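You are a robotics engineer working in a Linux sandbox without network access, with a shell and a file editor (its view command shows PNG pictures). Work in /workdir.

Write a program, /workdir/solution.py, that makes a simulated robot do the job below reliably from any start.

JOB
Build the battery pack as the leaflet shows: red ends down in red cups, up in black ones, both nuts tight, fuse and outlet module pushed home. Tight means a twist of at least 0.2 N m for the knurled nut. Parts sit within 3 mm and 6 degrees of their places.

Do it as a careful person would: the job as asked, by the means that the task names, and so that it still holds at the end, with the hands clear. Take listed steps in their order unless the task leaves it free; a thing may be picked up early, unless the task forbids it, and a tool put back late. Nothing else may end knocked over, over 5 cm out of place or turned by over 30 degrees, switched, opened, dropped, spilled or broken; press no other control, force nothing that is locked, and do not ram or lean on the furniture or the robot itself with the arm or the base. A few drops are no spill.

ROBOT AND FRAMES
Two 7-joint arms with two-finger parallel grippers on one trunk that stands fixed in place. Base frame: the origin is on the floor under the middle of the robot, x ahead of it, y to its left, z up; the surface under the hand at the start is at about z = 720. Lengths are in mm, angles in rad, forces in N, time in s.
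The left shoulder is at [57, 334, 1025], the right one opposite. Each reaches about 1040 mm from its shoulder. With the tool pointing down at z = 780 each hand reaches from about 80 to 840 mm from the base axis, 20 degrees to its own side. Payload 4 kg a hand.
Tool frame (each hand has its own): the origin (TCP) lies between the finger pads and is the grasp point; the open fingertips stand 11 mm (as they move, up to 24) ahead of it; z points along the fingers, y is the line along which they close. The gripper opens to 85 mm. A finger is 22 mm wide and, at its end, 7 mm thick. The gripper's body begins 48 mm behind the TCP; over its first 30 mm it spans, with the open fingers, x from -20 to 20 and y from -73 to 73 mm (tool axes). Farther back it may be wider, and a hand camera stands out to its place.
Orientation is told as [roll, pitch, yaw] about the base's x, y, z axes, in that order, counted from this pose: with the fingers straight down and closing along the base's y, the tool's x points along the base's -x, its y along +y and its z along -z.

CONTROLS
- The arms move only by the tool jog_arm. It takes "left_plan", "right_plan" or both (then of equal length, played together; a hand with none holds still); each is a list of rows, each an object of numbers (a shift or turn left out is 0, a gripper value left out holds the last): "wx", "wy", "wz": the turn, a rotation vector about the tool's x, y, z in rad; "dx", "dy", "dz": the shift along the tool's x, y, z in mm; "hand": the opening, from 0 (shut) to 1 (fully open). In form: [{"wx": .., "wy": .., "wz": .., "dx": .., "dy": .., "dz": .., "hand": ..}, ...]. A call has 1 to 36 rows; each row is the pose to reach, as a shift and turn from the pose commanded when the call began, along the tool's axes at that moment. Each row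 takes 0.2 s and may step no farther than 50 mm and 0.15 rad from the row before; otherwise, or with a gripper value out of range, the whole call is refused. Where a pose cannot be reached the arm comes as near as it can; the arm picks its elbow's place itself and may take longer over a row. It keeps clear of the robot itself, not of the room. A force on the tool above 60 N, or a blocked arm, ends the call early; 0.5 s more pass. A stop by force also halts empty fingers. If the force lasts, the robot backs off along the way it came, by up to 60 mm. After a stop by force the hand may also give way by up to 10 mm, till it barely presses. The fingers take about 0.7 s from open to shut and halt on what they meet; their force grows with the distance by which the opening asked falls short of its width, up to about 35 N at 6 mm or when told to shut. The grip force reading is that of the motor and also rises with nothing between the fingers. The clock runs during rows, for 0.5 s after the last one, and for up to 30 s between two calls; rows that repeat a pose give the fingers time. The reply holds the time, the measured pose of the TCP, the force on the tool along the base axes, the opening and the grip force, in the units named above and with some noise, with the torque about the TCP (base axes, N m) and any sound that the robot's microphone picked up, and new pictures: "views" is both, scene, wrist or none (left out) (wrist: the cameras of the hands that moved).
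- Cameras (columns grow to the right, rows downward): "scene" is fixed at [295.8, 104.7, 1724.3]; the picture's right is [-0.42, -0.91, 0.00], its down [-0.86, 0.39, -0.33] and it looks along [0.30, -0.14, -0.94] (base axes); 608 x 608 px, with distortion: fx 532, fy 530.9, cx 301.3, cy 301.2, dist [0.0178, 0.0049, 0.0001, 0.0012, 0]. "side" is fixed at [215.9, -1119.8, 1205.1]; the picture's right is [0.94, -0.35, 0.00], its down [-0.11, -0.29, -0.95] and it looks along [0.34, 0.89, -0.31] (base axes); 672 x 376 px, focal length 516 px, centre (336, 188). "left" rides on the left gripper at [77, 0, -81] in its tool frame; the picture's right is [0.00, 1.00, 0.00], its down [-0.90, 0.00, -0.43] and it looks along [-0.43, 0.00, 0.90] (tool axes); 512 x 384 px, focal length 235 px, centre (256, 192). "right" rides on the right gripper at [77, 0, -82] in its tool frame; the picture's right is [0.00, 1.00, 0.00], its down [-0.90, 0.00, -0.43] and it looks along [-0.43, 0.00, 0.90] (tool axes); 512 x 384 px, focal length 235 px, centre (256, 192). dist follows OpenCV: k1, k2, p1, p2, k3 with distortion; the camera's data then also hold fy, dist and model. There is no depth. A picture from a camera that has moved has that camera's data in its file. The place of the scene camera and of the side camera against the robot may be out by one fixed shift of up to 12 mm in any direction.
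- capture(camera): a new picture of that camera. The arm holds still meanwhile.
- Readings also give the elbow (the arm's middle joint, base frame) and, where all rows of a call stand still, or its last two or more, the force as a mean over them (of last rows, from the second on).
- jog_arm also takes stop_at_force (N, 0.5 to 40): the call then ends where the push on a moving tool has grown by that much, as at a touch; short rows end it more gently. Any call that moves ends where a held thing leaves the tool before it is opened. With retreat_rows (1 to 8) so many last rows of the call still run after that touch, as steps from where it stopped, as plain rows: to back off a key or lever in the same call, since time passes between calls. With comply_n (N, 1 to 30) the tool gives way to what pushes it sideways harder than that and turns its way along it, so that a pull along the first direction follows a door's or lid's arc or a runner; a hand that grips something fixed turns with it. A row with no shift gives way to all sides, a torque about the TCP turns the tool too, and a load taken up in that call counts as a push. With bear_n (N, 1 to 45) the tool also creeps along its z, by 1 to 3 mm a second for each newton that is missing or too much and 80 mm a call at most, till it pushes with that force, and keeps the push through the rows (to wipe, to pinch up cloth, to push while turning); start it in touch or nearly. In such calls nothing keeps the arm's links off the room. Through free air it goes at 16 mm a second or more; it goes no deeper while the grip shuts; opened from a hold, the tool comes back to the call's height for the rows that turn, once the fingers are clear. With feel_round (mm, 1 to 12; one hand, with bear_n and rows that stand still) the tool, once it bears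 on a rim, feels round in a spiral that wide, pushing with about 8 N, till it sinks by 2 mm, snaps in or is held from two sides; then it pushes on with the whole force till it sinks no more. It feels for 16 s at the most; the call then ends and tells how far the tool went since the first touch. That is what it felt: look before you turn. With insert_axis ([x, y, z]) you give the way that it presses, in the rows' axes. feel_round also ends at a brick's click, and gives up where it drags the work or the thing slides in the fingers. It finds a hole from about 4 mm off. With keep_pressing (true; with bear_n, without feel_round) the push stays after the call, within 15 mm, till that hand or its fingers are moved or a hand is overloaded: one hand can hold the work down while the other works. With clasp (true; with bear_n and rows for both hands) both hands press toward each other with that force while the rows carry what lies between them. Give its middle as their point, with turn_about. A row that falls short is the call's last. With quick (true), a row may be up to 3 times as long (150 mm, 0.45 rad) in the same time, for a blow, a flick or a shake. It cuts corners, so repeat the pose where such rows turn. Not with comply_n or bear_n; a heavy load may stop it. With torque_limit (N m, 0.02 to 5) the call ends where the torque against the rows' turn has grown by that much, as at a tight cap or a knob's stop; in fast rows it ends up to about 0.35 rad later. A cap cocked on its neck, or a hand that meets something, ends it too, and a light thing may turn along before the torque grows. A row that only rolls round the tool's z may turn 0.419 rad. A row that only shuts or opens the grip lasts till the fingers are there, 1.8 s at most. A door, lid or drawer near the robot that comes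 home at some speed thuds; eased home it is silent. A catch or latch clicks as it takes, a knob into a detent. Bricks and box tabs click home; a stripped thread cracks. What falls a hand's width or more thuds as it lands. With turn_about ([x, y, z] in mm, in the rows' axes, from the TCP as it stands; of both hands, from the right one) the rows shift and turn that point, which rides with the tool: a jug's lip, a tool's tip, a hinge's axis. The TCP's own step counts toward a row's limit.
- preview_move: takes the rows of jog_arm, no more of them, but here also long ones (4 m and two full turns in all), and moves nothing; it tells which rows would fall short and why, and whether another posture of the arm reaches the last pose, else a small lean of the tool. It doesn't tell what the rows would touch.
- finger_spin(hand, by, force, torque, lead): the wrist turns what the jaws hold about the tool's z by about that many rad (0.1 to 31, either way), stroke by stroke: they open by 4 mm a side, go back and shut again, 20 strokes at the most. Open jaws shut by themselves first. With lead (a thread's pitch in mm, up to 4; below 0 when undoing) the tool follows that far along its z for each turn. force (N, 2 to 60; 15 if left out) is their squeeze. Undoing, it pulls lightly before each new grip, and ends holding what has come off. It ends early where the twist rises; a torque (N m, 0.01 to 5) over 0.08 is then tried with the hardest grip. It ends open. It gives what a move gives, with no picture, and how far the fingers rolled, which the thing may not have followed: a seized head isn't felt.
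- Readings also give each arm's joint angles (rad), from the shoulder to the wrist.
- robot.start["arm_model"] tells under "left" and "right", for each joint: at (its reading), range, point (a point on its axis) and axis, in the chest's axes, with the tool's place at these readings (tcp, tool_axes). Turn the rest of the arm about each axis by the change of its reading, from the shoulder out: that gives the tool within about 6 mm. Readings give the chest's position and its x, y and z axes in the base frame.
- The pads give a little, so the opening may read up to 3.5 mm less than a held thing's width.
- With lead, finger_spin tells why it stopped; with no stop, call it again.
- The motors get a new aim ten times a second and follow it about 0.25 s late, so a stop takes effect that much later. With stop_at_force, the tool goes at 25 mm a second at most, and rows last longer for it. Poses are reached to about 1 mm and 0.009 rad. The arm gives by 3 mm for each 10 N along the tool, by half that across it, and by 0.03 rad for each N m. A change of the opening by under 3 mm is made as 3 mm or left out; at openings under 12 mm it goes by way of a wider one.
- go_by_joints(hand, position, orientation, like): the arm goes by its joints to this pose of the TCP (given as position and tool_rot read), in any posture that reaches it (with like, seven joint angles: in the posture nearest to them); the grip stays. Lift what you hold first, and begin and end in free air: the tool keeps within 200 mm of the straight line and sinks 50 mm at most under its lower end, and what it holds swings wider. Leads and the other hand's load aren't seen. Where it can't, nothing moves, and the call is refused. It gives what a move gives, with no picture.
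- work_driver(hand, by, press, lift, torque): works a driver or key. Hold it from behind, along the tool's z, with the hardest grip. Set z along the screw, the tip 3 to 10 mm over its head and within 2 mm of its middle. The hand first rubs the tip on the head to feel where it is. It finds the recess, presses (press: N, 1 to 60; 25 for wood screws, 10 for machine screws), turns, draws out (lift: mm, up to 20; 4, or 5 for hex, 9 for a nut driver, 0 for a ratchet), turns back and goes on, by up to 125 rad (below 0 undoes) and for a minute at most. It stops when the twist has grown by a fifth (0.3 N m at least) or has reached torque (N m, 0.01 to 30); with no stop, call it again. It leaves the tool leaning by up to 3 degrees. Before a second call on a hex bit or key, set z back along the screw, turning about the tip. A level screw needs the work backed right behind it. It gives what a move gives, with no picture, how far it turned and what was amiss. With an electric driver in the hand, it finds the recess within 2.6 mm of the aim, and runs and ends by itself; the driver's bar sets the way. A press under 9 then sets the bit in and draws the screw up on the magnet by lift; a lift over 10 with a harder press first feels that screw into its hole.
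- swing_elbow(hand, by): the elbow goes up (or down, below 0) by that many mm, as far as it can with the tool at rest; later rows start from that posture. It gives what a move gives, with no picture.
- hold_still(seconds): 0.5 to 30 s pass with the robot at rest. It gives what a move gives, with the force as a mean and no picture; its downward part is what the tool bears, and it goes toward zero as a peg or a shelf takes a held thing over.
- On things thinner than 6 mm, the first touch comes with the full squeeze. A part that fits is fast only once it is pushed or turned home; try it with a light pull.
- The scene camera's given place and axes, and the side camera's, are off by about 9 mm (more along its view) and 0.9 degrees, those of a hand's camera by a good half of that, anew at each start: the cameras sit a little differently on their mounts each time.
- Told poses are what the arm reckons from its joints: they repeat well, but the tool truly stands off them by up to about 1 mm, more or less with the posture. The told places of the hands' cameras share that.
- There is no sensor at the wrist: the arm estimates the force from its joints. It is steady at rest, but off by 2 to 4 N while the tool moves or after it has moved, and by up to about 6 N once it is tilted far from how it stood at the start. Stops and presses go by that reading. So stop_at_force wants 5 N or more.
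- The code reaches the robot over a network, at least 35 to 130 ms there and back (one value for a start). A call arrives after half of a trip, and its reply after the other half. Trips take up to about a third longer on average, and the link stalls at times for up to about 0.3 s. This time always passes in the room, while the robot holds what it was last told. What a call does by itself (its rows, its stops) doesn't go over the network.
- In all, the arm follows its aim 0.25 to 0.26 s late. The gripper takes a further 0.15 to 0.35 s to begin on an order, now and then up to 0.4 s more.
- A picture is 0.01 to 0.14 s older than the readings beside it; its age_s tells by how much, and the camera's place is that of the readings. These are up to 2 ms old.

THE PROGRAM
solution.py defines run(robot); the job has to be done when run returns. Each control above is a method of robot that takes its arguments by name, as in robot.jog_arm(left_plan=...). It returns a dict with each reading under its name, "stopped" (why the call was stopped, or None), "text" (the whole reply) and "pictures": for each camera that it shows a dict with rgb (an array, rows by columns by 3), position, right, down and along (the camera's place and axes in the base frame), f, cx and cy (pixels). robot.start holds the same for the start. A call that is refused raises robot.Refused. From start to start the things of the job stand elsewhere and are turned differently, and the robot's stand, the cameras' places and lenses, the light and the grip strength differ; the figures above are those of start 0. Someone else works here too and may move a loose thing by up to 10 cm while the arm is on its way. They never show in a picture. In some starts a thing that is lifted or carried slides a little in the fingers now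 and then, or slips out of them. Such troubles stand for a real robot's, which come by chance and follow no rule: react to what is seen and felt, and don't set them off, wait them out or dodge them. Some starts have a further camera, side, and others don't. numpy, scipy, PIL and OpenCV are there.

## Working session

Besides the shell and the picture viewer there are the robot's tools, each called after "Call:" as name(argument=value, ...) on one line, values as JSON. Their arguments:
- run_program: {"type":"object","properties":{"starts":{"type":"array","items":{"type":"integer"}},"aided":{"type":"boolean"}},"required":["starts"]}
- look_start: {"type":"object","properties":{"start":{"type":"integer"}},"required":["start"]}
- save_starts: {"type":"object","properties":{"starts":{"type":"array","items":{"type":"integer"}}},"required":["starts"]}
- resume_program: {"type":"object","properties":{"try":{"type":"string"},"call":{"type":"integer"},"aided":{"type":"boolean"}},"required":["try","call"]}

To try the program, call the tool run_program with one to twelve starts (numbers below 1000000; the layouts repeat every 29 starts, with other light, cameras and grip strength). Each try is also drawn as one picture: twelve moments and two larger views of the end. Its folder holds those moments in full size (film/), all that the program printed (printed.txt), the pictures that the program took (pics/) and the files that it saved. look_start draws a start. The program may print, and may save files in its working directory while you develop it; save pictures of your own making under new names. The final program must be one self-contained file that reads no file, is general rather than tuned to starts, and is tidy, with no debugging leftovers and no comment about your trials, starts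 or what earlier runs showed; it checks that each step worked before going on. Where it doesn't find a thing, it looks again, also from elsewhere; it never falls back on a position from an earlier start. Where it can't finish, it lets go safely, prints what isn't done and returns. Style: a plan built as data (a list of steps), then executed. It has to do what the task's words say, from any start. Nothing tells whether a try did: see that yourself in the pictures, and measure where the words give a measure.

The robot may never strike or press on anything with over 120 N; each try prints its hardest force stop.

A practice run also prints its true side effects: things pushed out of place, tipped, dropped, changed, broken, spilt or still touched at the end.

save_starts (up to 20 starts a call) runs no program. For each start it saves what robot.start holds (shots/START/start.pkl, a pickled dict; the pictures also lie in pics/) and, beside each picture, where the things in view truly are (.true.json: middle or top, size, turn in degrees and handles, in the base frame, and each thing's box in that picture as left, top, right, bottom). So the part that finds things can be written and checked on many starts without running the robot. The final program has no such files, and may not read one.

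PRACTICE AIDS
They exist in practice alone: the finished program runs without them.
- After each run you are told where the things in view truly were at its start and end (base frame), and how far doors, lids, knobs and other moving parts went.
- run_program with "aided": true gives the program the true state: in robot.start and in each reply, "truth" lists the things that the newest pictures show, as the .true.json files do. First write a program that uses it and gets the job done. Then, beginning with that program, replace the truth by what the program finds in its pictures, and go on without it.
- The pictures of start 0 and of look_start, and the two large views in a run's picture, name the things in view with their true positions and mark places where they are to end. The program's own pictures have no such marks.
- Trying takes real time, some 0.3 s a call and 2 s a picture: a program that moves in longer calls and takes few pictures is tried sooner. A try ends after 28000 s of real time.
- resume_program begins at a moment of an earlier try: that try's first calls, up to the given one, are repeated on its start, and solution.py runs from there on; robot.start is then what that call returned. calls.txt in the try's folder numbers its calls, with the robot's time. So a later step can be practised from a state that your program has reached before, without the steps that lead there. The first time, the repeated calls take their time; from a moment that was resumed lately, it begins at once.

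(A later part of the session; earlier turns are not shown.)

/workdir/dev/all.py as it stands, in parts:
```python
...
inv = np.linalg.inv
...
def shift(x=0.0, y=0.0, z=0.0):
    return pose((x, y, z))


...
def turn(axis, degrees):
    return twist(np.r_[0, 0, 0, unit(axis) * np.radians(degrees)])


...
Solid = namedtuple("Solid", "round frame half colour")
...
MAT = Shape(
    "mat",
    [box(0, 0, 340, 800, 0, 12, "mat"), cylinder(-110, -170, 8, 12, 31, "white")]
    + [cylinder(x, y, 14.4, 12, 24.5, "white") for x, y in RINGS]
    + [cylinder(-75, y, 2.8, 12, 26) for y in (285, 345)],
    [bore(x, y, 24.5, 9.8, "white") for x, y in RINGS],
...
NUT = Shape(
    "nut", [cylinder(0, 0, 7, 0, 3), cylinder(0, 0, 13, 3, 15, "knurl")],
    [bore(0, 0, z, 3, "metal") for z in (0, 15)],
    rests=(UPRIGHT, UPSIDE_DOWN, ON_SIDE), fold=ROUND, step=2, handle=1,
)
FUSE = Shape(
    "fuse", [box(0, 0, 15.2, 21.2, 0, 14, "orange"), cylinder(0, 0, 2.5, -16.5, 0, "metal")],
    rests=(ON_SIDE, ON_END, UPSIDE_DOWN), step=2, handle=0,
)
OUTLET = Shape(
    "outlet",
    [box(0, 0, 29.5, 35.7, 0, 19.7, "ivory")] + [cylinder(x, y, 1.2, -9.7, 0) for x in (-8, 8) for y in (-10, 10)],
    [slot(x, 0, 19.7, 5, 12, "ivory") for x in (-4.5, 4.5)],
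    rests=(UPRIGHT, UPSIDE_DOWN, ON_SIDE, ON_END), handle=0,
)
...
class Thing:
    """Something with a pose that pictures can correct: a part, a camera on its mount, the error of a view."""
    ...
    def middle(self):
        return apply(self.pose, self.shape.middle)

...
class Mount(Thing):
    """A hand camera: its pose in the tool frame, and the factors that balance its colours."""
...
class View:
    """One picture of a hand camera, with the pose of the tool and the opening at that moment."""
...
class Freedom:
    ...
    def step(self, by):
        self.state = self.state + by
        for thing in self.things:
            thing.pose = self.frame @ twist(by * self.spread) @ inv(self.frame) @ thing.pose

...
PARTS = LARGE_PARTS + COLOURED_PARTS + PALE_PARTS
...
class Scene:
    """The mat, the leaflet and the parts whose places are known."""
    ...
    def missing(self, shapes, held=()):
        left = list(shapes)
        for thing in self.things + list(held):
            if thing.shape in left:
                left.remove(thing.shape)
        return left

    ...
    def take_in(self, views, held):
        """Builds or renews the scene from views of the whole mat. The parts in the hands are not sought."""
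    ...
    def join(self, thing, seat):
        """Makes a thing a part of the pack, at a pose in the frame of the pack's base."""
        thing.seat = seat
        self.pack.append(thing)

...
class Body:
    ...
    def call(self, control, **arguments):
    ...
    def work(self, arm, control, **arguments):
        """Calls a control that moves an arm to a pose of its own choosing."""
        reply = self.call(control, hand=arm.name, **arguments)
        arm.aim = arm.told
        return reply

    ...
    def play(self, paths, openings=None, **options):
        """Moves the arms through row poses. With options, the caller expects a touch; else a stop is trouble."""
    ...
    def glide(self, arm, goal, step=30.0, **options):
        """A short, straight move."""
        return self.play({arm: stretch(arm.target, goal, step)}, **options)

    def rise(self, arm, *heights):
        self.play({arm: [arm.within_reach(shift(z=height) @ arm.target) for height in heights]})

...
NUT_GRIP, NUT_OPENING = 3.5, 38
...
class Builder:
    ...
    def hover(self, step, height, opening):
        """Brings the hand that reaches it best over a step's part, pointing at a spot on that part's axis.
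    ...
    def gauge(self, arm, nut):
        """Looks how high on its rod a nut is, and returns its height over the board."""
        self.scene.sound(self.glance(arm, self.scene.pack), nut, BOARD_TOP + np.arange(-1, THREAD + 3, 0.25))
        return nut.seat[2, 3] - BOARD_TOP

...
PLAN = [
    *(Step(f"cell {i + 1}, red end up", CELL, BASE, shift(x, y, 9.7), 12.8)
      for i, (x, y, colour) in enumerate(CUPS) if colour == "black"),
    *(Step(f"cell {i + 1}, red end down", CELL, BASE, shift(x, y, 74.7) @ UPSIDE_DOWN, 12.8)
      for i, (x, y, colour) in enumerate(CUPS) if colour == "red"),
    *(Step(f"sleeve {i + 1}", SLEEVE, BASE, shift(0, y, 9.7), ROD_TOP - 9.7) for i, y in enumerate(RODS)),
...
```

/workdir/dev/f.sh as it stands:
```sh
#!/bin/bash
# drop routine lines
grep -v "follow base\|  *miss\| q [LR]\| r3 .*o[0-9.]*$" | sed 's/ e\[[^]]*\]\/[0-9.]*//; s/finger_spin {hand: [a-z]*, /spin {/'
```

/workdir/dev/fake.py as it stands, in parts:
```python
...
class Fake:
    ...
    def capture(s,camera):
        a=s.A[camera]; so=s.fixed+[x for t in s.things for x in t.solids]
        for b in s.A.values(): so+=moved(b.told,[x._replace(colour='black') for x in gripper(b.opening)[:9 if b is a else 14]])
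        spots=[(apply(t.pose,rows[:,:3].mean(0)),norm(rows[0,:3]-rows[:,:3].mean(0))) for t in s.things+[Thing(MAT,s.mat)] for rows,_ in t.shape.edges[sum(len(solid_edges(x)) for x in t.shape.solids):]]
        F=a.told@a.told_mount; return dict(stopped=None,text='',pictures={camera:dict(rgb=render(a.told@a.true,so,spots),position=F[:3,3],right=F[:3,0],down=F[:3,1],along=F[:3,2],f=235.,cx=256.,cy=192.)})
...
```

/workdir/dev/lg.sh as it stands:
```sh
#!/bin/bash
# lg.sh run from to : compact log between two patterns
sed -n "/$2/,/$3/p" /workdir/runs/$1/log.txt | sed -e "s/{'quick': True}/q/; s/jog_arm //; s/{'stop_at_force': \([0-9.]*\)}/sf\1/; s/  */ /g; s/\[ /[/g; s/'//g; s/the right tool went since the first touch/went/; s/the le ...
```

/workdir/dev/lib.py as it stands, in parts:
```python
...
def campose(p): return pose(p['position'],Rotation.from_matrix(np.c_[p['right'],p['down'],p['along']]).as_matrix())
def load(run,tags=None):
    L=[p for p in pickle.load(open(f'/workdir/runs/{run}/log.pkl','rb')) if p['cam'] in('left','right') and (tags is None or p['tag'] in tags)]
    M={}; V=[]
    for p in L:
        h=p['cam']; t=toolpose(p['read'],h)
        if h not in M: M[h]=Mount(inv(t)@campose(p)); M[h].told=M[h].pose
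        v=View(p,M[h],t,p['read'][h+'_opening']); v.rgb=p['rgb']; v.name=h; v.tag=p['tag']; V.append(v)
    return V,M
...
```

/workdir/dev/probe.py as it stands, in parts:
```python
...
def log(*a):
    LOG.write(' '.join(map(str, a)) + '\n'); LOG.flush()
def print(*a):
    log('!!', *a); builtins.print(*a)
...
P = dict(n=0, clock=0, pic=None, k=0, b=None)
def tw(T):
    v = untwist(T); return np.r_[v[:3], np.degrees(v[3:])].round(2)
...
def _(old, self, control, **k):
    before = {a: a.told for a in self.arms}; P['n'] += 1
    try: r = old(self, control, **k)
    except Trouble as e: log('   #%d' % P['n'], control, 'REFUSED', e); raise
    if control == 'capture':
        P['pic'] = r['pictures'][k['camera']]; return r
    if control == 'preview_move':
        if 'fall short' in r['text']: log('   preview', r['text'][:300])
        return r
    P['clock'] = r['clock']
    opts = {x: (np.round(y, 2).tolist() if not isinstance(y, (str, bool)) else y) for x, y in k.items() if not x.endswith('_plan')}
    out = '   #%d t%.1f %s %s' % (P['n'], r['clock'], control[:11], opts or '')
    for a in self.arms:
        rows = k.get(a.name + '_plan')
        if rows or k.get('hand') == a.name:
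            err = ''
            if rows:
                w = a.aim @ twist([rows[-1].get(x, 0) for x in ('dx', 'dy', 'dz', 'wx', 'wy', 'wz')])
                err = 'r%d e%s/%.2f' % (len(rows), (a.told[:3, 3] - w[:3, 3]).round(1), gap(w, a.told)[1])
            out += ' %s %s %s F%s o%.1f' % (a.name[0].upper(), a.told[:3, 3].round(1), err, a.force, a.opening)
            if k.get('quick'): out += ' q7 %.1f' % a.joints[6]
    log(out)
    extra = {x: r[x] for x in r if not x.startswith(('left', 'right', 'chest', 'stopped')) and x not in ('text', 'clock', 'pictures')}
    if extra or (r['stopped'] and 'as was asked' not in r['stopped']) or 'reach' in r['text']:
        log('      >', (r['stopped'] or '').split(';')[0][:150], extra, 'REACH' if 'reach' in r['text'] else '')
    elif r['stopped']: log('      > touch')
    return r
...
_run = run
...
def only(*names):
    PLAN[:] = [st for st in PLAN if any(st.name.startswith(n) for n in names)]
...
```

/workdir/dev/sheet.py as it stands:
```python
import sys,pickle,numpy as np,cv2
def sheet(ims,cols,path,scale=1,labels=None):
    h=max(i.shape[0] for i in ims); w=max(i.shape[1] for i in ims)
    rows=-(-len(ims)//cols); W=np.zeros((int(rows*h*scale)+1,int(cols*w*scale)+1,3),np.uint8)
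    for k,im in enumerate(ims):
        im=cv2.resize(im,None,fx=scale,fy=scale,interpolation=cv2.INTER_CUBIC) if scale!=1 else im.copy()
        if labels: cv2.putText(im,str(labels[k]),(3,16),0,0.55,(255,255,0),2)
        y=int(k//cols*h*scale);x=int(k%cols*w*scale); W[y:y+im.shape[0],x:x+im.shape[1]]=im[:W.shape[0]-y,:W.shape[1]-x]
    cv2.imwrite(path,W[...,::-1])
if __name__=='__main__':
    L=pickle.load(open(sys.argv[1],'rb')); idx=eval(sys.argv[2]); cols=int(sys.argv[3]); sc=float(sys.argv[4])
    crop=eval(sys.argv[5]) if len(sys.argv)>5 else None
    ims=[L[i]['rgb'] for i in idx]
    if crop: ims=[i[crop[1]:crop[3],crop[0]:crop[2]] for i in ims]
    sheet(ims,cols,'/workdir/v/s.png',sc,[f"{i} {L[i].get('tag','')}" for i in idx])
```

```bash
cd /workdir; dev/lg.sh 013_start17 "STEP fuse" "END" 220 | dev/f.sh; dev/lg.sh 013_start10 "STEP fuse" "END" 220 | dev/f.sh | cut -c1-150
```

```text
STEP fuse t1150 call 420
 MOVE fetch right cost 8.0 [845.8 -421.6 746.9] z [0.27 -0.06 -0.96] y [-0.22 -0.98 -0. ] 30.5 0.1s
 v138 follow fuse merit 0.00 moved [-6.08 -6.14 0. ] 2.22 err [0. -0. -0.]
!! fuse: the fuse is not where it was
 MOVE fetch right cost 8.5 [857.5 -500.3 747.9] z [0.36 -0.09 -0.93] y [-0.23 -0.97 -0. ] 30.5 0.1s
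 v151 follow fuse merit 0.73 moved [-1.12 -0.08 0. ] 0.92 err [-0.01 -0.01 0.04]
 #453 t1202.5 sf10 R [856. -500.5 747.4] r5 F[-3.3 -0.4 -1.1] o51.2
 #454 t1204.7 R [856.2 -500.4 748.2] r1 F[-3.3 -0.4 -1. ] o32.0
 MOVE pass right cost 4.7 [598.8 -115.9 910.1] z [-0.23 0.77 -0.59] y [-0.36 -0.63 -0.69] 21.2 0.0s
 v152 load fuse merit 0.67 off [0.31 0.2 0.12 0.06] far 0.74 [-1.89 0.08 3.25 0.32]
 #459 t1212.2 L [603.5 -60.4 931.8] r2 F[-2.7 3.4 0.2] o37.2
 offered moved [0.87 -1.68 0.47]
 #462 t1220.7 L [598.9 -77.6 917.5] r1 F[1. 4.4 -0.9] o25.2
 #463 t1222.1 L [597.7 -78.8 918. ] r1 F[-0.9 2.8 0.2] o33.2
!! fuse: the fingers did not shut on the fuse
!! fuse: the left hand did not get there
 v155 EXAM fuse merit 0.48 off [0.29 0.07 -0. -0.08] far 0.51 [0.99 0.1 -0.5 -2. ]
 MOVE pass right cost 4.7 [598.6 -115.9 910.3] z [-0.23 0.77 -0.59] y [-0.35 -0.63 -0.69] 21.2 0.1s
 v157 load fuse merit 0.62 off [0.23 0.06 0.1 0.06] far 0.66 [-1.96 -0.02 2.99 0.24]
 #476 t1238.7 L [602.6 -59.8 930.5] r2 F[-1.2 3.7 1.3] o37.2
 offered moved [0.7 -1.34 0.17]
 #479 t1247.8 L [598.6 -78.4 917. ] r1 F[0.1 3.4 0.2] o25.2
 #480 t1250.1 L [597.3 -78.9 916.4] r1 F[-2.4 2. 1. ] o33.2
!! fuse: the fingers did not shut on the fuse
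!! fuse: the left hand did not get there
!! Not done: fuse; outlet module
 #487 t1265.7 sf7.0 R [519.6 -110.1 763.3] r17 F[-2.8 -1.4 -0.9] o32.0
 > touch
 sink h 2.8 drift [-0.8 -0.1]
 #488 t1267.1 R [519.7 -110. 763.3] r1 F[-2.1 -1. -1.6] o46.0
END t1272 calls 490
STEP fuse t1528 call 499
!! fuse: no fuse was found
!! fuse: no fuse was found
!! fuse: no fuse was found
!! fuse: no fuse was found
 MOVE fetch right cost 9.0 [732.5 -390. 758.8] z [0. -0. -1.] y [-0.86 -0.51 0. ] 21.2 12.9s
 v259 follow fuse merit 0.73 moved [1.19 -1.03 0. ] 0.63 err [-0.03 0.01 -0.06]
 #677 t1832.8 sf10 R [733.9 -391.3 758.6] r5 F[-1.8 0.5 2.4] o41.1
 #678 t1834.5 R [733.9 -391.3 758.8] r1 F[-1.7 0.5 2.6] o21.9
 MOVE park right cost 8.2 [517. -72. 758.9] z [-0. 0. -1.] y [0.92 0.38 -0. ] None 9.3s
 v260 load fuse merit 0.63 off [-0.06 0.02 -0.01 -0.05] 
 #682 t1852.0 R [516.2 -71.9 765.1] r1 F[-0.8 2.4 0.9] o21.9
 #683 t1854.3 sf7.0 R [517. -71.5 759.3] r6 F[-1.2 2.5 0.9] o21.9
 > touch
 sink h 0.5 drift [0.8 0.4]
 #684 t1856.0 R [517. -71.5 759.3] r1 F[-0.8 2.5 0.3] o34.9
 v261 follow fuse merit 0.57 moved [-0.08 0.11 0. ] 0.33 err [-0. 0. 0.02]
 MOVE fetch left cost 5.1 [509.6 -54.7 758.6] z [0.27 -0.65 -0.71] y [-0.92 -0.39 -0. ] 21.2 0.7s
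 v262 follow fuse merit 0.40 moved [1.14 -1.52 0. ] 0.02 err [0.08 -0.01 -0.04]
 #690 t1865.0 sf10 L [510.5 -56.1 758.5] r5 F[1.2 0.2 -0.1] o41.1
 #691 t1866.7 L [510.1 -56.2 758.6] r1 F[1.3 0.6 -0.2] o21.9
 MOVE seat left cost 1.0 [700.6 -12.5 866.9] z [0.71 -0.02 -0.71] y [0.03 1. -0. ] None 0.0s
 v263 load fuse merit 0.69 off [0.26 0.43 0.08 -0.11] 
 v264 load fuse merit 0.65 off [0.28 0.32 0.09 -0.13] far 0.72 [-3.92 0.34 5.87 7.83]
 v265 load fuse merit 0.72 off [0.3 0.33 0.1 -0.14] 
 #699 t1879.5 sf7.0 L [701.7 -13.9 873.1] r13 F[3.2 0.2 0.6] o21.9
 > touch
 sink h 7.2 drift [0.2 -0.1]
 #700 t1883.1 sf22.0 L [701.9 -13.5 866.2] r13 F[2.7 0.5 0. ] o21.9
 > stopped in row 13 (left hand): the force on the tool changed by as much as was asked {heard: snap} 
 sink h 0.3 drift [0.2 0.4]
 #701 t1884.6 L [702. -13.3 865.7] r1 F[2.6 0.4 -1.6] o34.9
 v266 bears fuse True share 0.83 [0.41 0.87] [720. -14. 839.]
 #708 t1897.0 sf7.0 R [717.2 -14.1 879. ] r10 F[-1.8 0.8 2. ] o0.0
 > touch
 sink h 1.4 drift [-0.9 -0.4]
 #709 t1900.5 sf30.0 R [717.2 -13.8 878.5] r13 F[-9.5 -2.2 28.6] o0.0
 #710 t1901.6 R [717.2 -13.8 879. ] r1 F[-1.7 1.1 4.3] o0.0
 sink h 0.9 drift [-0. 0.3]
 v268 bears fuse True share 0.92 [0.68 0.71] [720. -13. 839.]
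STEP outlet module t1903 call 712
 MOVE fetch right cost 1.0 [510.9 -281.3 767.2] z [0.05 -0.05 -1. ] y [-0.68 -0.73 0. ] 29.5 0.3s
 v269 follow outlet merit 0.89 moved [0.64 -0.72 0. ] 0.65 err [-0.02 -0. -0.01]
 #716 t1912.2 sf10 R [511.1 -281.8 767.1] r5 F[-1.7 1.2 2.2] o49.1
 #717 t1914.1 R [511. -281.8 767.1] r1 F[-1.7 1. 2.1] o29.9
 MOVE seat right cost 0.5 [718. -59.2 860.1] z [0. 0.07 -1. ] y [1. -0.03 -0. ] None 0.0s
 v270 load outlet merit 0.61 off [-0.08 -0.09 -0.05 0.22] far 0.65 [0.36 -0.13 -0.72 1.89]
 v271 load outlet merit 0.60 off [0.02 -0.11 0. 0.17] far 0.65 [0.27 -0.13 -0.41 1.88]
 v272 load outlet merit 0.61 off [0.04 -0.13 0. 0.17] far 0.65 [0.01 -0.14 -0.12 1.92]
 #725 t1927.0 sf7.0 R [718.4 -59.1 866.8] r10 F[-1. 1.2 2.1] o29.9
 > touch
 sink h 8.3 drift [-0.4 0.4]
 #726 t1930.7 sf22.0 R [718.3 -59.2 860. ] r13 F[-1.8 3.3 1.7] o29.9
 > stopped in row 13 (right hand): the force on the tool changed by as much as was asked {heard: snap} 
 sink h 1.5 drift [-0.1 -0.1]
 #727 t1932.1 R [718.7 -60.1 859.6] r1 F[-2.2 2.4 1.5] o44.0
 v273 bears outlet True share 1.00 [0.79 0.79] [718. -57. 840.]
 #734 t1942.3 sf7.0 R [718.3 -58.3 878.6] r10 F[-1.8 1. 2.6] o0.0
 > touch
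 sink h 1.8 drift [-0.1 0.1]
 #735 t1946.5 sf30.0 R [718. -58.9 878.7] r13 F[-3.1 0.6 4.6] o0.0
 > touch
 sink h 1.9 drift [-0.3 -0.6]
 v275 bears outlet True share 0.91 [0.74 0.9 ] [718. -58. 840.]
END t1953 calls 739
```

```bash
cd /workdir; cat dev/gs.py; cat dev/t8.py; cat src/35_search.py; grep -h "torque\|turned" runs/011_start0/log.txt | cut -c1-170 | head -30
```

```text
import sys,cv2,numpy as np
from sheet import sheet
run=sys.argv[1]; ks=eval(sys.argv[2]); cols=int(sys.argv[3]); sc=float(sys.argv[4]); crop=eval(sys.argv[5]) if len(sys.argv)>5 else (0,0,1024,768)
d=run if run.startswith('/') else '/workdir/runs/'+run
sheet([cv2.imread(f'{d}/g{k:03d}.jpg')[crop[1]:crop[3],crop[0]:crop[2],::-1] for k in ks],cols,'/workdir/v/s.png',sc,ks)
from lib import *
ims=[]
for s in eval(sys.argv[1]):
    run='006_start%d'%s; V,M=load(run); t0=time.time(); S=Scene(); S.take_in(V); T=truth(s)
    print(s,'t %.1f'%(time.time()-t0),'missing',[x.name for x in S.missing(PARTS)])
    out=[]; R=pickle.load(open("mounts.pkl","rb"))
    for t in S.things:
        d=min(T,key=lambda o:norm(np.array(o['centre'])-t.middle)); e=norm(np.array(d['centre'])-t.middle)
        tilt=angle(t.pose[:3,2],Z)
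        out.append('%s %.2f%s%s'%(t.shape.name[:3],0,(' e%.0f'%e if e>1.8 else '') if e<15 else ' @%s'%t.middle.round().astype(int),' tilt%.0f(%s)'%(tilt,d['tilt'] if e<15 else '') if tilt>1 or (e<15 and d['tilt']) else ''))
    print('   ',' | '.join(out))
    pickle.dump([(t.shape.name,t.pose) for t in S.things],open('scene%d.pkl'%s,'wb'))


def traces_of(thing, views, others=None, count=5):
    """The thing's traces in the views that show it best."""
    middle = thing.middle
    views = sorted((v for v in views if (middle - v.frame[:3, 3]) @ v.frame[:3, 2] > 20),
                   key=lambda v: norm(middle - v.frame[:3, 3]) * (1 if v.shows(v.project(middle[None]))[0] else 3))
    traces = []
    for view in views:
        trace = Trace(view, thing, others)
        if len(trace.rows) >= 12 and trace.share > 0.1:
            traces.append(trace)
        if len(traces) == count:
            break
    return traces


def climb(thing, traces, trials):
    """Applies that one of some motions which the traces rate highest."""
    thing.pose = trials[sum(trace.weight * trace.rate(trials) for trace in traces).argmax()] @ thing.pose


def merit(scores):
    """One figure for edge and colour agreement."""
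    return float(scores[0] * (0.4 + 0.6 * scores[1]))


class Volume:
    """A block of space in voxels: how well each agrees with each colour, over all views that show it.

    Pixels that the `known` solids account for are left out. `floor` gives the height of the floor under points.
    """

    def __init__(self, views, low, high, step, known=(), floor=None):
        spans = [np.arange(a, b + 1e-6, step) for a, b in zip(low, high)]
        self.low, self.step, self.size = np.array(low, float), step, np.array([len(span) for span in spans])
        self.points = grid(*spans).astype(np.float32)
        masks = [view.unclaimed(known) for view in views]
        filled = np.arange(len(self.points))
        if floor:
            mat, wood = self.mean(views, masks, self.points, [COLOURS.index("mat"), COLOURS.index("wood")])
            filled = np.flatnonzero(mat + wood * (floor(self.points) == TABLE_HEIGHT) < 0.85)
        self.values = np.zeros((len(COLOURS), len(self.points) + 1), np.float32)
        self.values[1:, filled] = self.mean(views, masks, self.points[filled], range(1, len(COLOURS)))

    @staticmethod
    def mean(views, masks, points, colours):
        total, weights = np.zeros((len(colours), len(points)), np.float32), np.full(len(points), 0.3, np.float32)
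        for view, mask in zip(views, masks):
            into = inv(view.frame).astype(np.float32)
            local = points @ into[:3, :3].T + into[:3, 3]
            pixels = local[:, :2] * (view.focal / np.maximum(local[:, 2:], 5)) + view.centre.astype(np.float32)
            seen = np.flatnonzero(sample(mask, pixels, cv2.INTER_NEAREST))
            weight = np.minimum(300 ** 2 / np.einsum("ij,ij->i", local[seen], local[seen]), 1.5)
            weights[seen] += weight
            for row, colour in zip(total, colours):
                row[seen] += weight * sample(view.colours[colour * view.size[1]:][:view.size[1]], pixels[seen])
        return total / weights

    def lookup(self, seeds, offsets, colours):
        """Mean agreement with the colours at some offsets from each of the seed voxels."""
        steps = (offsets / self.step).round().astype(int)
        cells = np.array(np.unravel_index(seeds, self.size))[:, :, None] + steps.T[:, None]
        cells[2] = np.clip(cells[2], 0, self.size[2] - 1)
        inside = ((cells >= 0) & (cells < self.size[:, None, None])).all(0)
        flat = np.where(inside, (cells[0] * self.size[1] + cells[1]) * self.size[2] + cells[2], -1)
        return self.values[colours, flat].mean(1)

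    def guesses(self, shape, places, floor=None):
        """Likely poses of a shape, in groups for up to so many places. `floor` gives the height under points."""
        main = np.bincount(shape.skin_colour).argmax()
        stride = 2 if shape.radius > 60 else 1
        coloured = np.flatnonzero(ndimage.maximum_filter(self.values[main, :-1].reshape(self.size), 3) > 0.3)
        coloured = coloured[(np.array(np.unravel_index(coloured, self.size))[:2] % stride == 0).all(0)]
        found = []
        for rest in shape.rests:
            lying = shape.resting(rest, 0, 0, 0, 0)
            skin = carried(lying, shape.skin)
            core = np.random.default_rng(0).permutation(np.flatnonzero(skin[:, 5] > -0.5))[:int(30 + shape.radius)]
            anchor, colours = skin[core, :3].mean(0), shape.skin_colour[core]
            inner = skin[core, :3] - 1.5 * skin[core, 3:] - anchor
            outer = halo(apply(lying, shape.hull), 1.5 + 1.5 * self.step, anchor[2]) - anchor
            cells, points = coloured, self.points[coloured]
            if floor:
                points[:, 2] = floor(points) + anchor[2]
                level = np.abs(self.points[cells, 2] - points[:, 2]) <= self.step / 2
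                cells, points = cells[level], points[level]
            for yaw in shape.yaws(rest, np.clip(np.degrees(stride * self.step / shape.radius), 1.5, 15)):
                spin = turn(Z, yaw)
                best = np.argsort(-self.lookup(cells, apply(spin, inner[:14]), colours[:14]))[:50 * places]
                scores = (self.lookup(cells[best], apply(spin, inner), colours)
                          - 0.7 * self.lookup(cells[best], apply(spin, outer), main))
                start = spin @ pose(-anchor) @ lying
                found += [(score, point, start) for score, point in zip(scores, points[best]) if score > 0.1]
        return distinct(shape, found, places)


def halo(points, margin, height):
    """Points round the outline that some points have from above, `margin` outside it."""
    rays = circle(1, 0, 2 * np.pi / 24)[:, :3]
    outline = np.vstack([points[(points @ ray).argmax()] + margin * ray for ray in rays])
    outline = np.vstack([outline, outline[:1]])
    run = np.r_[0, np.cumsum(norm(np.diff(outline[:, :2], axis=0), axis=1))]
    at = spaced(0, run[-1], run[-1] / 32)
    return np.c_[np.interp(at, run, outline[:, 0]), np.interp(at, run, outline[:, 1]), 0 * at + height]


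def mismatch(shape, A, B):
    """The angle between two orientations of a shape, leaving out the turns that its symmetry hides."""
    if shape.fold == ROUND:
        return angle(A[:3, 2], B[:3, 2])
    relative = A[:3, :3].T @ B[:3, :3]
    trace = max(np.trace(relative), relative[2, 2] - relative[0, 0] - relative[1, 1] if shape.fold == 2 else -1)
    return float(np.degrees(np.arccos(np.clip((trace - 1) / 2, -1, 1))))


def distinct(shape, found, places, ways=6):
    """Sorts scored guesses into places, and keeps the best few orientations of each."""
    groups, apart = [], max(14.0, 0.6 * np.sort(shape.high - shape.low)[1])
    for score, point, start in sorted(found, key=lambda guess: -guess[0])[:4000]:
        group = next((g for g in groups if abs(g[1][0] - point[0]) < apart and abs(g[1][1] - point[1]) < apart), None)
        if group is None and len(groups) < places:
            groups.append((score, point, [pose(point) @ start]))
        elif group and len(group[2]) < ways and score > 0.6 * group[0]:
            if all(mismatch(shape, start, other) > 35 for other in group[2]):
                group[2].append(pose(point) @ start)
    return [poses for _, _, poses in groups]
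   #493 t657.8 finger_spin {'hand': 'left', 'by': 12, 'force': 15, 'torque': 0.3, 'lead': 1.0} L [720.6  38.1 850.5]  F[-0.3  0.9  1.5] o38.8
      torque [-0.1, 0.15, -0.01] grip 0.0 rot [-0.002, 0.03, 2.648]
      TEXT clock: 657.8 | left_position: [720.6, 38.1, 850.5] | left_tool_rot: [-0.002, 0.03, 2.648] | left_force: [-0.3, 0.9, 1.5] | left_mean force: [-0.35, 0.8, 1.51] 
   #497 t723.6 finger_spin {'hand': 'left', 'by': 31, 'force': 15, 'torque': 0.3, 'lead': 1.0} L [719.5  38.1 848.4]  F[-1.   0.2  0.2] o38.8
      torque [-0.06, 0.01, -0.04] grip 0.0 rot [-0.026, -0.031, 0.036]
      TEXT clock: 723.6 | left_position: [719.5, 38.1, 848.4] | left_tool_rot: [-0.026, -0.031, 0.036] | left_force: [-1.0, 0.2, 0.2] | left_mean force: [-0.65, 0.66, 0.1
   #501 t791.9 finger_spin {'hand': 'left', 'by': 31, 'force': 15, 'torque': 0.3, 'lead': 1.0} L [720.   39.2 846.8]  F[0.1 0.8 0.9] o39.2
      > the twist at the wrist rose to the torque asked for {'fingers rolled': 10.996, 'strokes': 6} 
      torque [-0.11, 0.34, 0.07] grip 0.0 rot [0.006, 0.047, 2.421]
      TEXT clock: 791.9 | left_position: [720.0, 39.2, 846.8] | left_tool_rot: [0.006, 0.047, 2.421] | left_force: [0.1, 0.8, 0.9] | left_mean force: [-0.01, 0.7, 0.65] |
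   #506 t796.6 jog_arm {'torque_limit': 0.24} L [719.7  39.3 846.6] r24 e[-0.3 -0.2  0.5]/35.31 F[0.3 1.8 2.6] o25.2
      > stopped in row 2 (left hand): the torque grew by the amount asked {} 
      torque [-0.29, 0.28, -0.16] grip 34.9 rot [0.005, 0.047, 2.409]
      turned [-0.03  0.21 -0.49 -0.    0.03  0.69]
      torque [-0.47, 0.35, 0.03] grip 34.9 rot [0.005, 0.047, 2.412]
      torque [-0.3, 0.31, 0.08] grip 0.0 rot [0.005, 0.047, 2.414]
   #538 t878.5 finger_spin {'hand': 'right', 'by': 12, 'force': 15, 'torque': 0.3, 'lead': 1.0} R [ 719.2 -117.   851.6]  F[-0.3  0.4 -0.8] o38.4
      torque [0.04, -0.06, -0.1] grip 0.0 rot [0.016, -0.005, 1.086]
      TEXT clock: 878.5 | left_position: [451.0, 469.0, 979.8] | left_tool_rot: [0.002, 0.002, 2.789] | left_force: [1.3, 1.2, -0.3] | left_mean force: [1.15, 1.27, -0.23
   #542 t953.9 finger_spin {'hand': 'right', 'by': 31, 'force': 15, 'torque': 0.3, 'lead': 1.0} R [ 719.3 -116.7  850.7]  F[ 0.7 -0.5  0.1] o38.4
      torque [0.18, 0.22, -0.04] grip 0.0 rot [0.003, -0.015, 0.55]
      TEXT clock: 953.9 | left_position: [451.0, 469.0, 979.8] | left_tool_rot: [0.002, 0.002, 2.789] | left_force: [-0.5, 0.2, 0.3] | left_mean force: [-0.46, 0.39, 0.42
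   #546 t1020.1 finger_spin {'hand': 'right', 'by': 31, 'force': 15, 'torque': 0.3, 'lead': 1.0} R [ 718.  -117.   846.7]  F[ 0.  -0.2  0.1] o38.4
      > the twist at the wrist rose to the torque asked for {'fingers rolled': 9.652, 'strokes': 6} 
      torque [0.25, 0.02, -0.12] grip 0.1 rot [-0.01, 0.005, -3.067]
      TEXT clock: 1020.1 | left_position: [451.0, 469.0, 979.8] | left_tool_rot: [0.002, 0.002, 2.789] | left_force: [1.1, 0.5, 0.5] | left_mean force: [1.07, 0.36, 0.47]
   #551 t1024.9 jog_arm {'torque_limit': 0.24} R [ 717.6 -117.   846.2] r24 e[-0.2  0.2 -0. ]/34.34 F[-1.1  0.   0.8] o25.2
      > stopped in row 3 (right hand): the torque grew by the amount asked {} 
      torque [0.11, -0.18, -0.18] grip 34.7 rot [-0.007, 0.005, -3.096]
      turned [-0.24 -0.21  0.   -0.19  0.04  1.66]
```

```bash
cd /workdir; sed -n '1,/^class Trace/p' src/30_vision.py; sed -n '/^def adjust/,$p' src/30_vision.py
```

```text
# ---------------------------------------------------------------------------
# Vision. Shapes are laid over the pictures of the hand cameras and moved
# until their edges and colours agree with them.
# ---------------------------------------------------------------------------

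MAT_COLOUR = np.array([0.43, 0.58, 0.69], np.float32)


def sample(image, pixels, method=cv2.INTER_LINEAR):
    """Image values at an array of (column, row) pairs; 0 outside the image."""
    flat = np.asarray(pixels, np.float32).reshape(-1, 2)
    padded = np.full((-(-max(len(flat), 1) // 1024) * 1024, 2), -9, np.float32)
    padded[:len(flat)] = flat
    values = cv2.remap(image, padded.reshape(-1, 1024, 2), None, method)
    return values.reshape((-1,) + image.shape[2:])[:len(flat)].reshape(pixels.shape[:-1] + image.shape[2:])


def colour_gain(rgb, usual):
    """The factors that give the mat its standard colour in a picture; the usual ones where it shows too little of it."""
    image = rgb[::3, ::3].astype(np.float32) / 255
    hue, saturation, value = cv2.split(cv2.cvtColor(image, cv2.COLOR_RGB2HSV))
    mat = (hue > 188) & (hue < 222) & (saturation > 0.2) & (value > 0.25)
    if mat.mean() < 0.06:
        return usual
    red, green, blue = np.median(image[mat], axis=0)
    return MAT_COLOUR / np.array([red, green, blue if blue < 0.98 else max(blue, 1.19 * green)], np.float32)


def colour_maps(image):
    """For each of COLOURS, how well each pixel agrees with it."""
    hue, saturation, value = cv2.split(cv2.cvtColor(cv2.GaussianBlur(image, (0, 0), 0.5), cv2.COLOR_RGB2HSV))

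    def tint(middle, width, soft, pale, rich):
        off = np.abs((hue - middle + 180) % 360 - 180)
        return ramp(off, width + soft, width) * ramp(saturation, pale, rich) * ramp(value, 0.06, 0.12)

    plain = ramp(saturation, 0.30, 0.20)
    ripple = cv2.GaussianBlur(np.abs(value - cv2.GaussianBlur(value, (0, 0), 1.5)), (0, 0), 2)
    grey, tan = plain * ramp(value, 0.1, 0.2), tint(42, 14, 8, 0.1, 0.2) * ramp(saturation, 0.56, 0.42)
    maps = {
        None: np.full_like(hue, 0.6),
        "mat": tint(205, 9, 7, 0.17, 0.27),
        "wood": tint(32, 10, 8, 0.2, 0.3) * ramp(saturation, 0.66, 0.58),
        "blue": tint(230, 15, 4, 0.15, 0.25),
        "red": tint(358, 11, 6, 0.15, 0.3),
        "green": tint(128, 30, 20, 0.15, 0.3),
        "yellow": np.maximum(tint(50, 8, 6, 0.3, 0.42), tint(58, 7, 5, 0.14, 0.24)),
        "orange": tint(21, 7, 5, 0.48, 0.6),
        "white": plain * ramp(value, 0.3, 0.45),
        "ivory": np.maximum(plain * ramp(value, 0.2, 0.4), 0.7 * tan * ramp(value, 0.7, 0.55)),
        "grey": grey,
        "metal": np.maximum(grey, 0.4 * tan),
        "knurl": np.maximum(np.maximum(grey, 0.6 * tan), ramp(ripple, 0.025, 0.05)),
        "black": ramp(saturation * value, 0.12, 0.07) * ramp(value, 0.62, 0.48),
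    }
    return np.vstack([maps[colour] for colour in COLOURS]).astype(np.float32)


class Thing:
    """Something with a pose that pictures can correct: a part, a camera on its mount, the error of a view."""

    def __init__(self, shape=None, place=None):
        self.shape, self.pose = shape, np.eye(4) if place is None else place
        self.askew, self.gripped, self.seat = False, None, None

    @property
    def middle(self):
        return apply(self.pose, self.shape.middle)

    @property
    def solids(self):
        return moved(self.pose, self.shape.solids)


class Mount(Thing):
    """A hand camera: its pose in the tool frame, and the factors that balance its colours."""

    def __init__(self, place):
        super().__init__(None, place)
        self.gain = np.ones(3, np.float32)


class View:
    """One picture of a hand camera, with the pose of the tool and the opening at that moment."""

    def __init__(self, picture, mount, tool, opening):
        self.mount, self.tool, self.opening, self.error = mount, tool, opening, Thing()
        self.focal, self.centre = picture["f"], np.array([picture["cx"], picture["cy"]]) - 0.5
        mount.gain = colour_gain(picture["rgb"], mount.gain)
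        image = picture["rgb"].astype(np.float32) / 255 * mount.gain
        self.size = np.array(image.shape[1::-1])
        self.colours = colour_maps(image)
        smooth = cv2.GaussianBlur(image, (0, 0), 0.6)
        across, down = (cv2.Scharr(smooth, cv2.CV_32F, *order, scale=1 / 32) for order in ((1, 0), (0, 1)))
        self.tensor = np.dstack([np.einsum("ijk,ijk->ij", a, b)
                                 for a, b in ((across, across), (across, down), (down, down))])
        self.faint = max(0.025, 3 * float(np.sqrt(np.median(self.tensor[::4, ::4, 0]))))
        self.cover_hand()

    @property
    def hand(self):
        """Where the tool truly was."""
        return self.tool @ self.error.pose

    @property
    def frame(self):
        return self.hand @ self.mount.pose

    def pixels(self, local):
        return local[..., :2] / np.maximum(local[..., 2:], 5) * self.focal + self.centre

    def project(self, points):
        return self.pixels(apply(inv(self.frame), points))

    def cover_hand(self, load=()):
        """Marks the pixels that the hand's own fingers, the solids of its load and the picture's border leave free."""
        self.free = 1 - self.stencil(moved(self.hand, gripper(self.opening)[:11] + list(load)), 2)
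        self.free[:4] = self.free[-4:] = self.free[:, :4] = self.free[:, -4:] = 0

    def stencil(self, solids, grow):
        """The pixels that some solids cover, grown by so many."""
        covered = np.zeros(self.size[::-1], np.uint8)
        for solid in solids:
            local = apply(inv(self.frame), solid_hull(solid, 40))
            if (local[:, 2] > 10).any():
                pixels = self.pixels(local[local[:, 2] > 10]).round().astype(np.int32)
                cv2.fillConvexPoly(covered, cv2.convexHull(pixels), 1)
        return cv2.dilate(covered, np.ones((2 * grow + 1,) * 2, np.uint8))

    def unclaimed(self, solids):
        """The free pixels that none of the solids covers."""
        return self.free & (1 - self.stencil(solids, 1))

    def shows(self, pixels):
        return sample(self.free, pixels, cv2.INTER_NEAREST) > 0

    def colour(self, pixels, colours):
        """How well the pixels agree with the colours; these are indices that broadcast against them."""
        lookup = np.clip(pixels, 0, self.size - 1)
        lookup[..., 1] += colours * self.size[1]
        return sample(self.colours, lookup)

    def contrast(self, pixels, normals, method=cv2.INTER_LINEAR):
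        """The strength of the edges that cross the given normals at the pixels."""
        xx, xy, yy = np.moveaxis(sample(self.tensor, pixels, method), -1, 0)
        a, b = normals[:, :1], normals[:, 1:]
        return np.maximum(a * a * xx + 2 * a * b * xy + b * b * yy, 0) / np.sqrt(np.maximum(xx + yy, 1e-6))


class Trace:
def adjust(traces, freedoms, reaches):
    """Moves what is free until the traces' edges lie on those of the pictures, seeking ever nearer by."""
    size = 6 * len(freedoms)
    for reach in reaches:
        terms = []
        for trace in traces:
            points, directions, distance, weight = trace.match(reach)
            columns, slopes = [], []
            for i, freedom in enumerate(freedoms):
                lever = freedom.lever(trace)
                if lever is not None:
                    point, direction = np.hsplit(carried(inv(lever[0]), np.c_[points, directions]), 2)
                    slopes.append(lever[1] * np.c_[direction, np.cross(point, direction)] * freedom.spread)
                    columns += range(6 * i, 6 * i + 6)
            if columns:
                terms.append((columns, np.hstack(slopes), distance, weight))
        state, step = np.concatenate([freedom.state for freedom in freedoms]), np.zeros(size)
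        for tolerance in (reach / 2, reach / 3, reach / 4):
            matrix, vector = np.eye(size), state.copy()
            for columns, slope, distance, weight in terms:
                trust = 2 * weight / (1 + ((distance + slope @ step[columns]) / tolerance) ** 2)
                matrix[np.ix_(columns, columns)] += slope.T @ (slope * trust[:, None])
                vector[columns] += slope.T @ (trust * distance)
            step = -np.linalg.solve(matrix, vector)
        for freedom, by in zip(freedoms, step.reshape(-1, 6)):
            freedom.step(by)


def motions(frame, *spans):
    """Motions for every combination of shifts (mm) and turns (degrees) in the axes of a frame."""
    rows = grid(*spans)
    local = np.tile(np.eye(4), (len(rows), 1, 1))
    local[:, :3, :3], local[:, :3, 3] = Rotation.from_rotvec(rows[:, 3:], degrees=True).as_matrix(), rows[:, :3]
    return frame @ local @ inv(frame)


def either_way(far, step):
    return np.arange(-int(far / step), int(far / step) + 1) * float(step)


def agreement(traces):
    """Edge and colour agreement over some traces, the nearer and fuller ones counting more."""
    weights = np.array([trace.weight for trace in traces])
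    return weights @ np.array([trace.agreement() for trace in traces]).reshape(-1, 2) / max(weights.sum(), 1e-6)
```

```bash
cd /workdir; cat dev/x4.py; grep "torque\|turned\|rolled" runs/012_start0/log.txt | cut -c1-150 | sed -n '1,75p' | grep -v "^   #" | head -60; cat dev/lib.py
```

```text
def nut_z(b, arm, step):
    v = b.glance(arm, b.scene.pack); t = b.fitted[step.name]; g = Thing(NUT, t.pose); tr = Trace(v, g, Solids(b.scene.solids(t)))
    zs = np.arange(-9, 5, .25); sc = tr.rate(np.array([shift(z=z) for z in zs])); g.pose = shift(z=zs[sc.argmax()]) @ g.pose
    log('   v%d NUTZ %.2f' % (v.k, THREAD + zs[sc.argmax()]), sc.max(), Trace(v, g, None).agreement(), 'base', tw(b.scene.pack[0].pose)); overlay(v, [Trace(v, g, None)], 'nut')
def tq(arm, r): log('      torque', r[arm.name + '_ft_torque'], 'grip', r[arm.name + '_finger_force'], 'rot', r[arm.name + '_tool_rot'])

def trial(self, arm, sense, limits, shut=True):
    for lim in limits:
        if shut: self.body.grip(arm, 0)
        t0 = self.body.call('hold_still', seconds=0.5)[arm.name + '_ft_torque'][2]; z = arm.target
        r = self.body.play({arm: [z @ turn(Z, sense * 0.6 * i) for i in range(1, 21)]}, torque_limit=lim)
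        log('   TRIAL sense %d lim %.2f turned %.1f tq %.2f -> %.2f' % (sense, lim, tw(inv(z) @ arm.tool)[5], t0, r[arm.name + '_ft_torque'][2]), bool(r['stopped']), r.get('heard'))
        if shut: self.body.grip(arm, 38)
        if not r['stopped']: break
def tighten(self, step):
    arm, tool = self.hover(step, 3.5, 38); nut_z(self, arm, step)
    for sense in (1, -1, 1): trial(self, arm, sense, (0.03, 0.06, 0.1, 0.15, 0.2), False)
    self.body.play({arm: [shift(z=z) @ tool for z in (9, 5, 2, 0)]}, stop_at_force=10)
    trial(self, arm, 1, (0.05, 0.1, 0.15, 0.2))
    def spin(torque):
        for _ in range(5):
            r = self.body.work(arm, "finger_spin", by=31, force=15, torque=torque, lead=1.0)
            if r['stopped']: break
        z = arm.target; self.body.rise(arm, 5, 14); log('   SPUN', torque); nut_z(self, arm, step); self.body.glide(arm, z, 5)
    for torque in (0.3, 0.4):
        spin(torque); trial(self, arm, -1, (0.1, 0.15, 0.2, 0.25, 0.3, 0.35, 0.4, 0.5))
    for torque in (0.5, 0.7, 1.0, 1.5): spin(torque)
    trial(self, arm, -1, (0.2, 0.3, 0.4, 0.5, 0.7))
    self.body.rise(arm, 8, 28)
def experiment(s, robot):
    only('nut 1')
    PLAN[:] = [st._replace(secure=tighten) if st.shape is NUT else st for st in PLAN]
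    _run(robot)
   TRIAL sense 1 lim 0.03 turned 11.8 tq 0.18 -> 0.13 False None
      > stopped in row 3 (left hand): the torque grew by the amount asked {} 
   TRIAL sense -1 lim 0.03 turned -1.3 tq 0.13 -> -0.07 True None
   TRIAL sense -1 lim 0.06 turned -11.9 tq -0.08 -> 0.17 False None
   TRIAL sense 1 lim 0.03 turned 12.1 tq 0.17 -> 0.06 False None
      > stopped in row 3 (left hand): the torque grew by the amount asked {} 
   TRIAL sense 1 lim 0.03 turned 0.6 tq -0.02 -> 0.15 True None
   TRIAL sense 1 lim 0.06 turned 11.8 tq 0.15 -> -0.01 False None
      > stopped in row 12 (left hand): the torque grew by the amount asked {} 
   TRIAL sense -1 lim 0.03 turned -6.2 tq -0.01 -> 0.05 True None
      > stopped in row 3 (left hand): the torque grew by the amount asked {} 
   TRIAL sense -1 lim 0.06 turned -0.6 tq 0.05 -> 0.07 True None
      > stopped in row 6 (left hand): the torque grew by the amount asked {} 
   TRIAL sense -1 lim 0.10 turned -2.8 tq 0.08 -> -0.03 True None
   TRIAL sense -1 lim 0.15 turned -11.9 tq -0.04 -> 0.10 False None
      > stopped in row 4 (left hand): the torque grew by the amount asked {} 
   TRIAL sense 1 lim 0.03 turned 1.5 tq 0.09 -> -0.02 True None
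      > stopped in row 4 (left hand): the torque grew by the amount asked {} 
   TRIAL sense 1 lim 0.06 turned 1.5 tq -0.01 -> 0.04 True None
      > stopped in row 9 (left hand): the torque grew by the amount asked {} 
   TRIAL sense 1 lim 0.10 turned 3.8 tq 0.04 -> 0.16 True None
      > stopped in row 15 (left hand): the torque grew by the amount asked {} 
   TRIAL sense 1 lim 0.15 turned 8.5 tq 0.16 -> 0.22 True None
   TRIAL sense 1 lim 0.20 turned 11.6 tq 0.21 -> -0.01 False None
      > stopped in row 6 (left hand): the torque grew by the amount asked {} 
   TRIAL sense 1 lim 0.03 turned 2.5 tq 0.05 -> 0.10 True None
      > stopped in row 14 (left hand): the torque grew by the amount asked {} 
   TRIAL sense 1 lim 0.06 turned 6.9 tq 0.09 -> 0.08 True None
      > stopped in row 3 (left hand): the torque grew by the amount asked {} 
   TRIAL sense 1 lim 0.10 turned 0.6 tq 0.08 -> 0.09 True None
   TRIAL sense 1 lim 0.15 turned 11.9 tq 0.09 -> 0.10 False None
      > stopped in row 3 (left hand): the torque grew by the amount asked {} 
   TRIAL sense -1 lim 0.03 turned -1.2 tq 0.11 -> -0.12 True None
   TRIAL sense -1 lim 0.06 turned -11.7 tq -0.11 -> 0.08 False None
      > stopped in row 11 (left hand): the torque grew by the amount asked {} 
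   TRIAL sense 1 lim 0.03 turned 5.5 tq 0.08 -> 0.06 True None
      > stopped in row 8 (left hand): the torque grew by the amount asked {} 
   TRIAL sense 1 lim 0.06 turned 3.6 tq 0.05 -> -0.02 True None
      > stopped in row 4 (left hand): the torque grew by the amount asked {} 
   TRIAL sense 1 lim 0.10 turned 0.9 tq -0.02 -> 0.16 True None
   TRIAL sense 1 lim 0.15 turned 11.7 tq 0.16 -> 0.03 False None
      > stopped in row 4 (left hand): the torque grew by the amount asked {} 
   TRIAL sense 1 lim 0.03 turned 1.6 tq -0.01 -> -0.02 True None
      > stopped in row 6 (left hand): the torque grew by the amount asked {} 
   TRIAL sense 1 lim 0.06 turned 2.2 tq -0.02 -> 0.04 True None
      > stopped in row 10 (left hand): the torque grew by the amount asked {} 
   TRIAL sense 1 lim 0.10 turned 4.5 tq 0.03 -> 0.11 True None
import sys,pickle,glob,json,time
sys.path.insert(0,'/workdir/dev')
from sheet import sheet
exec(compile(''.join(open(f).read() for f in sorted(glob.glob('/workdir/src/*.py'))),'/workdir/dev/all.py','exec'))
open('/workdir/dev/all.py','w').write(''.join(open(f).read() for f in sorted(glob.glob('/workdir/src/*.py'))))
np.set_printoptions(precision=2,suppress=True,linewidth=220)
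R0=np.diag([-1.,1,-1])
def toolpose(rd,h): return pose(rd[h+'_position'],Rotation.from_euler('xyz',rd[h+'_tool_rot']).as_matrix()@R0)
def campose(p): return pose(p['position'],Rotation.from_matrix(np.c_[p['right'],p['down'],p['along']]).as_matrix())
def load(run,tags=None):
    L=[p for p in pickle.load(open(f'/workdir/runs/{run}/log.pkl','rb')) if p['cam'] in('left','right') and (tags is None or p['tag'] in tags)]
    M={}; V=[]
    for p in L:
        h=p['cam']; t=toolpose(p['read'],h)
        if h not in M: M[h]=Mount(inv(t)@campose(p)); M[h].told=M[h].pose
        v=View(p,M[h],t,p['read'][h+'_opening']); v.rgb=p['rgb']; v.name=h; v.tag=p['tag']; V.append(v)
    return V,M
def truth(s):
    out=[]
    for c in('scene','side','left','right'):
        for t in json.load(open(f'/workdir/shots/{s}/pics/000_{c}.true.json'))['things']:
            if not any(t['centre']==o['centre'] for o in out): out.append(t)
    return out
def draw(view,traces,scale=2,crop=False,mask=False,pad=20):
    im=cv2.resize(view.rgb,None,fx=scale,fy=scale,interpolation=cv2.INTER_CUBIC); U=[]
    if mask: m=cv2.resize(view.free,None,fx=scale,fy=scale,interpolation=cv2.INTER_NEAREST); im[cv2.Canny(m*255,50,100)>0]=(0,255,255)
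    for t in traces:
        if t.view is not view: continue
        u=(t.laid()[1]+.5)*scale-.5; U.append(u)
        for q in u:
            x,y=int(round(q[0])),int(round(q[1]))
            if x>0 and y>0: im[y:y+1+(scale>2),x:x+1+(scale>2)]=(255,0,255)
    if crop and U and len(np.vstack(U)):
        u=np.vstack(U); lo=np.maximum(u.min(0)-pad,0).astype(int); hi=(u.max(0)+pad).astype(int); im=im[lo[1]:hi[1],lo[0]:hi[0]]
    return im
```

```bash
cd /workdir; cat > dev/x6.py <<'EOF'
def tr(self, arm):
    r = self.body.robot.capture(camera=arm.name); t = r.get('truth'); t = t.get('things', t) if isinstance(t, dict) else t
    return ' '.join('%s %s %s' % (x['name'][:9], x.get('centre'), x.get('turn', x.get('yaw', x))) for x in (t or []) if 'nut' in x['name'] or 'board' in x['name'])
def wrench(self, arm, degs, pieces):
    T = lambda r: r[arm.name + '_ft_torque'][2]; z0 = arm.target
    t0 = T(self.body.call('hold_still', seconds=0.5)); r = self.body.call('jog_arm', **{arm.name + '_plan': [{'hand': 0}]}); out = [t0, T(r)]; g = r[arm.name + '_finger_force']
    z = arm.target; told = arm.told; rolls = []
    for i in range(pieces):
        r = self.body.play({arm: [z @ turn(Z, degs * (i + k / 3) / pieces) for k in (1, 2, 3)]}, torque_limit=4); out.append(T(r)); rolls.append(tw(inv(told) @ arm.told)[5])
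    r = self.body.call('hold_still', seconds=1); out.append(T(r))
    if not P.get('txt'): P['txt'] = 1; log(r['text'])
    r = self.body.call('jog_arm', **{arm.name + '_plan': [{'hand': 38 / 85}]}); out.append(T(r)); rolls.append(tw(inv(told) @ arm.told)[5])
    try: t = tr(self, arm)
    except Exception as e: t = repr(e)
    log('   WRENCH', degs, 'grip', g, out, np.array(rolls), t)
    self.body.glide(arm, z0)
def tighten(self, step):
    nut = self.fitted[step.name]; arm, tool = self.hover(step, NUT_GRIP, NUT_OPENING); self.gauge(arm, nut)
    self.body.play({arm: [shift(z=z) @ tool for z in (9, 5, 2, 0)]}, stop_at_force=10)
    for _ in range(5):
        r = self.body.work(arm, "finger_spin", by=31, force=15, torque=0.15 if step.name == 'nut 1' else 0.33, lead=1.0)
        if r['stopped']: break
    z = arm.target; self.body.rise(arm, 5, 14); self.gauge(arm, nut); self.body.glide(arm, z, 5)
    try: log('   WRENCH before', tr(self, arm))
    except Exception as e: log(repr(e))
    for d, n in [(12, 3)] * 2 + [(12, 1)] * 3 + [(20, 1)] * 2 + [(-9, 3), (-12, 1), (-12, 1), (-12, 1), (12, 3), (12, 3), (20, 1), (20, 1)]: wrench(self, arm, d, n)
    self.body.rise(arm, 5, 14); self.gauge(arm, nut); self.body.rise(arm, 28)
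def experiment(s, robot):
    only('nut')
    PLAN[:] = [st._replace(secure=tighten) if st.shape is NUT else st for st in PLAN]
    _run(robot)
MOST_TROUBLES = 1
EOF
python -c "
import json;print(json.load(open('shots/0/pics/000_scene.true.json'))['things'][-1])"; python dev/build.py x6.py 010_start0 468
cat > dev/t30.py <<'EOF'
from lib import *
import resource
def items(f):
    out=[]
    with open(f,'rb') as h:
        while True:
            try: out.append(pickle.load(h))
            except EOFError: return out
def views_of(run, ks, mounts=None):
    M={}; V=[]
    for e in items(f'/workdir/runs/{run}/views.pkl'):
        if e['k'] not in ks: continue
        p=dict(e['pic']); p['rgb']=cv2.imdecode(p['rgb'],1); h=e['arm']
        if h not in M:
            M[h]=Mount(inv(e['tool'])@campose(p))
            if e['state']: a=e['state']['arms'][h=='right']; M[h].pose,M[h].gain=a['mount'],a['gain']
        v=View(p,M[h],e['tool'],e['opening']); v.rgb=p['rgb']; v.k=e['k']; v.state=e['state']; V.append(v)
    return V
SH={s.name:s for s in PARTS}
def scene_of(d):
    S=Scene()
    def th(e):
        t = Thing(SH[e[0]], e[1]); t.askew, t.gripped, t.seat = e[2:]; return t
    S.mat = Thing(MAT, d['mat']); S.fixtures = [Solid(*f) for f in d['fixtures']]; S.things = [th(e) for e in d['things']]; S.pack = [S.things[i] for i in d['pack']]; return S
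if __name__=='__main__':
    for s in eval(sys.argv[1]):
        V=views_of('013_start%d'%s,range(1,13)); t=time.process_time(); t1=time.time(); S=Scene(); S.take_in(V,[])
        print(s,'cpu %.0f wall %.0f'%(time.process_time()-t,time.time()-t1),'MB',resource.getrusage(0).ru_maxrss//1024,[x.name for x in S.missing(PARTS)],[(t.shape.name,t.middle.round()) for t in S.things if t.shape in (FUSE,OUTLET)],flush=True)
EOF
cd dev; nohup python t30.py "1,2,4,5,6,7,10,11,12,21" > /tmp/t30.txt 2>&1 &
```

```text
{'name': 'knurled nut', 'centre': [550.0, -70.0, 739.0], 'size': [26.0, 26.0, 15.0], 'yaw': -90.0, 'tilt': 0, 'foot_top_z': [732.0, 747.0], 'box': [318, 328, 331, 342]}
```

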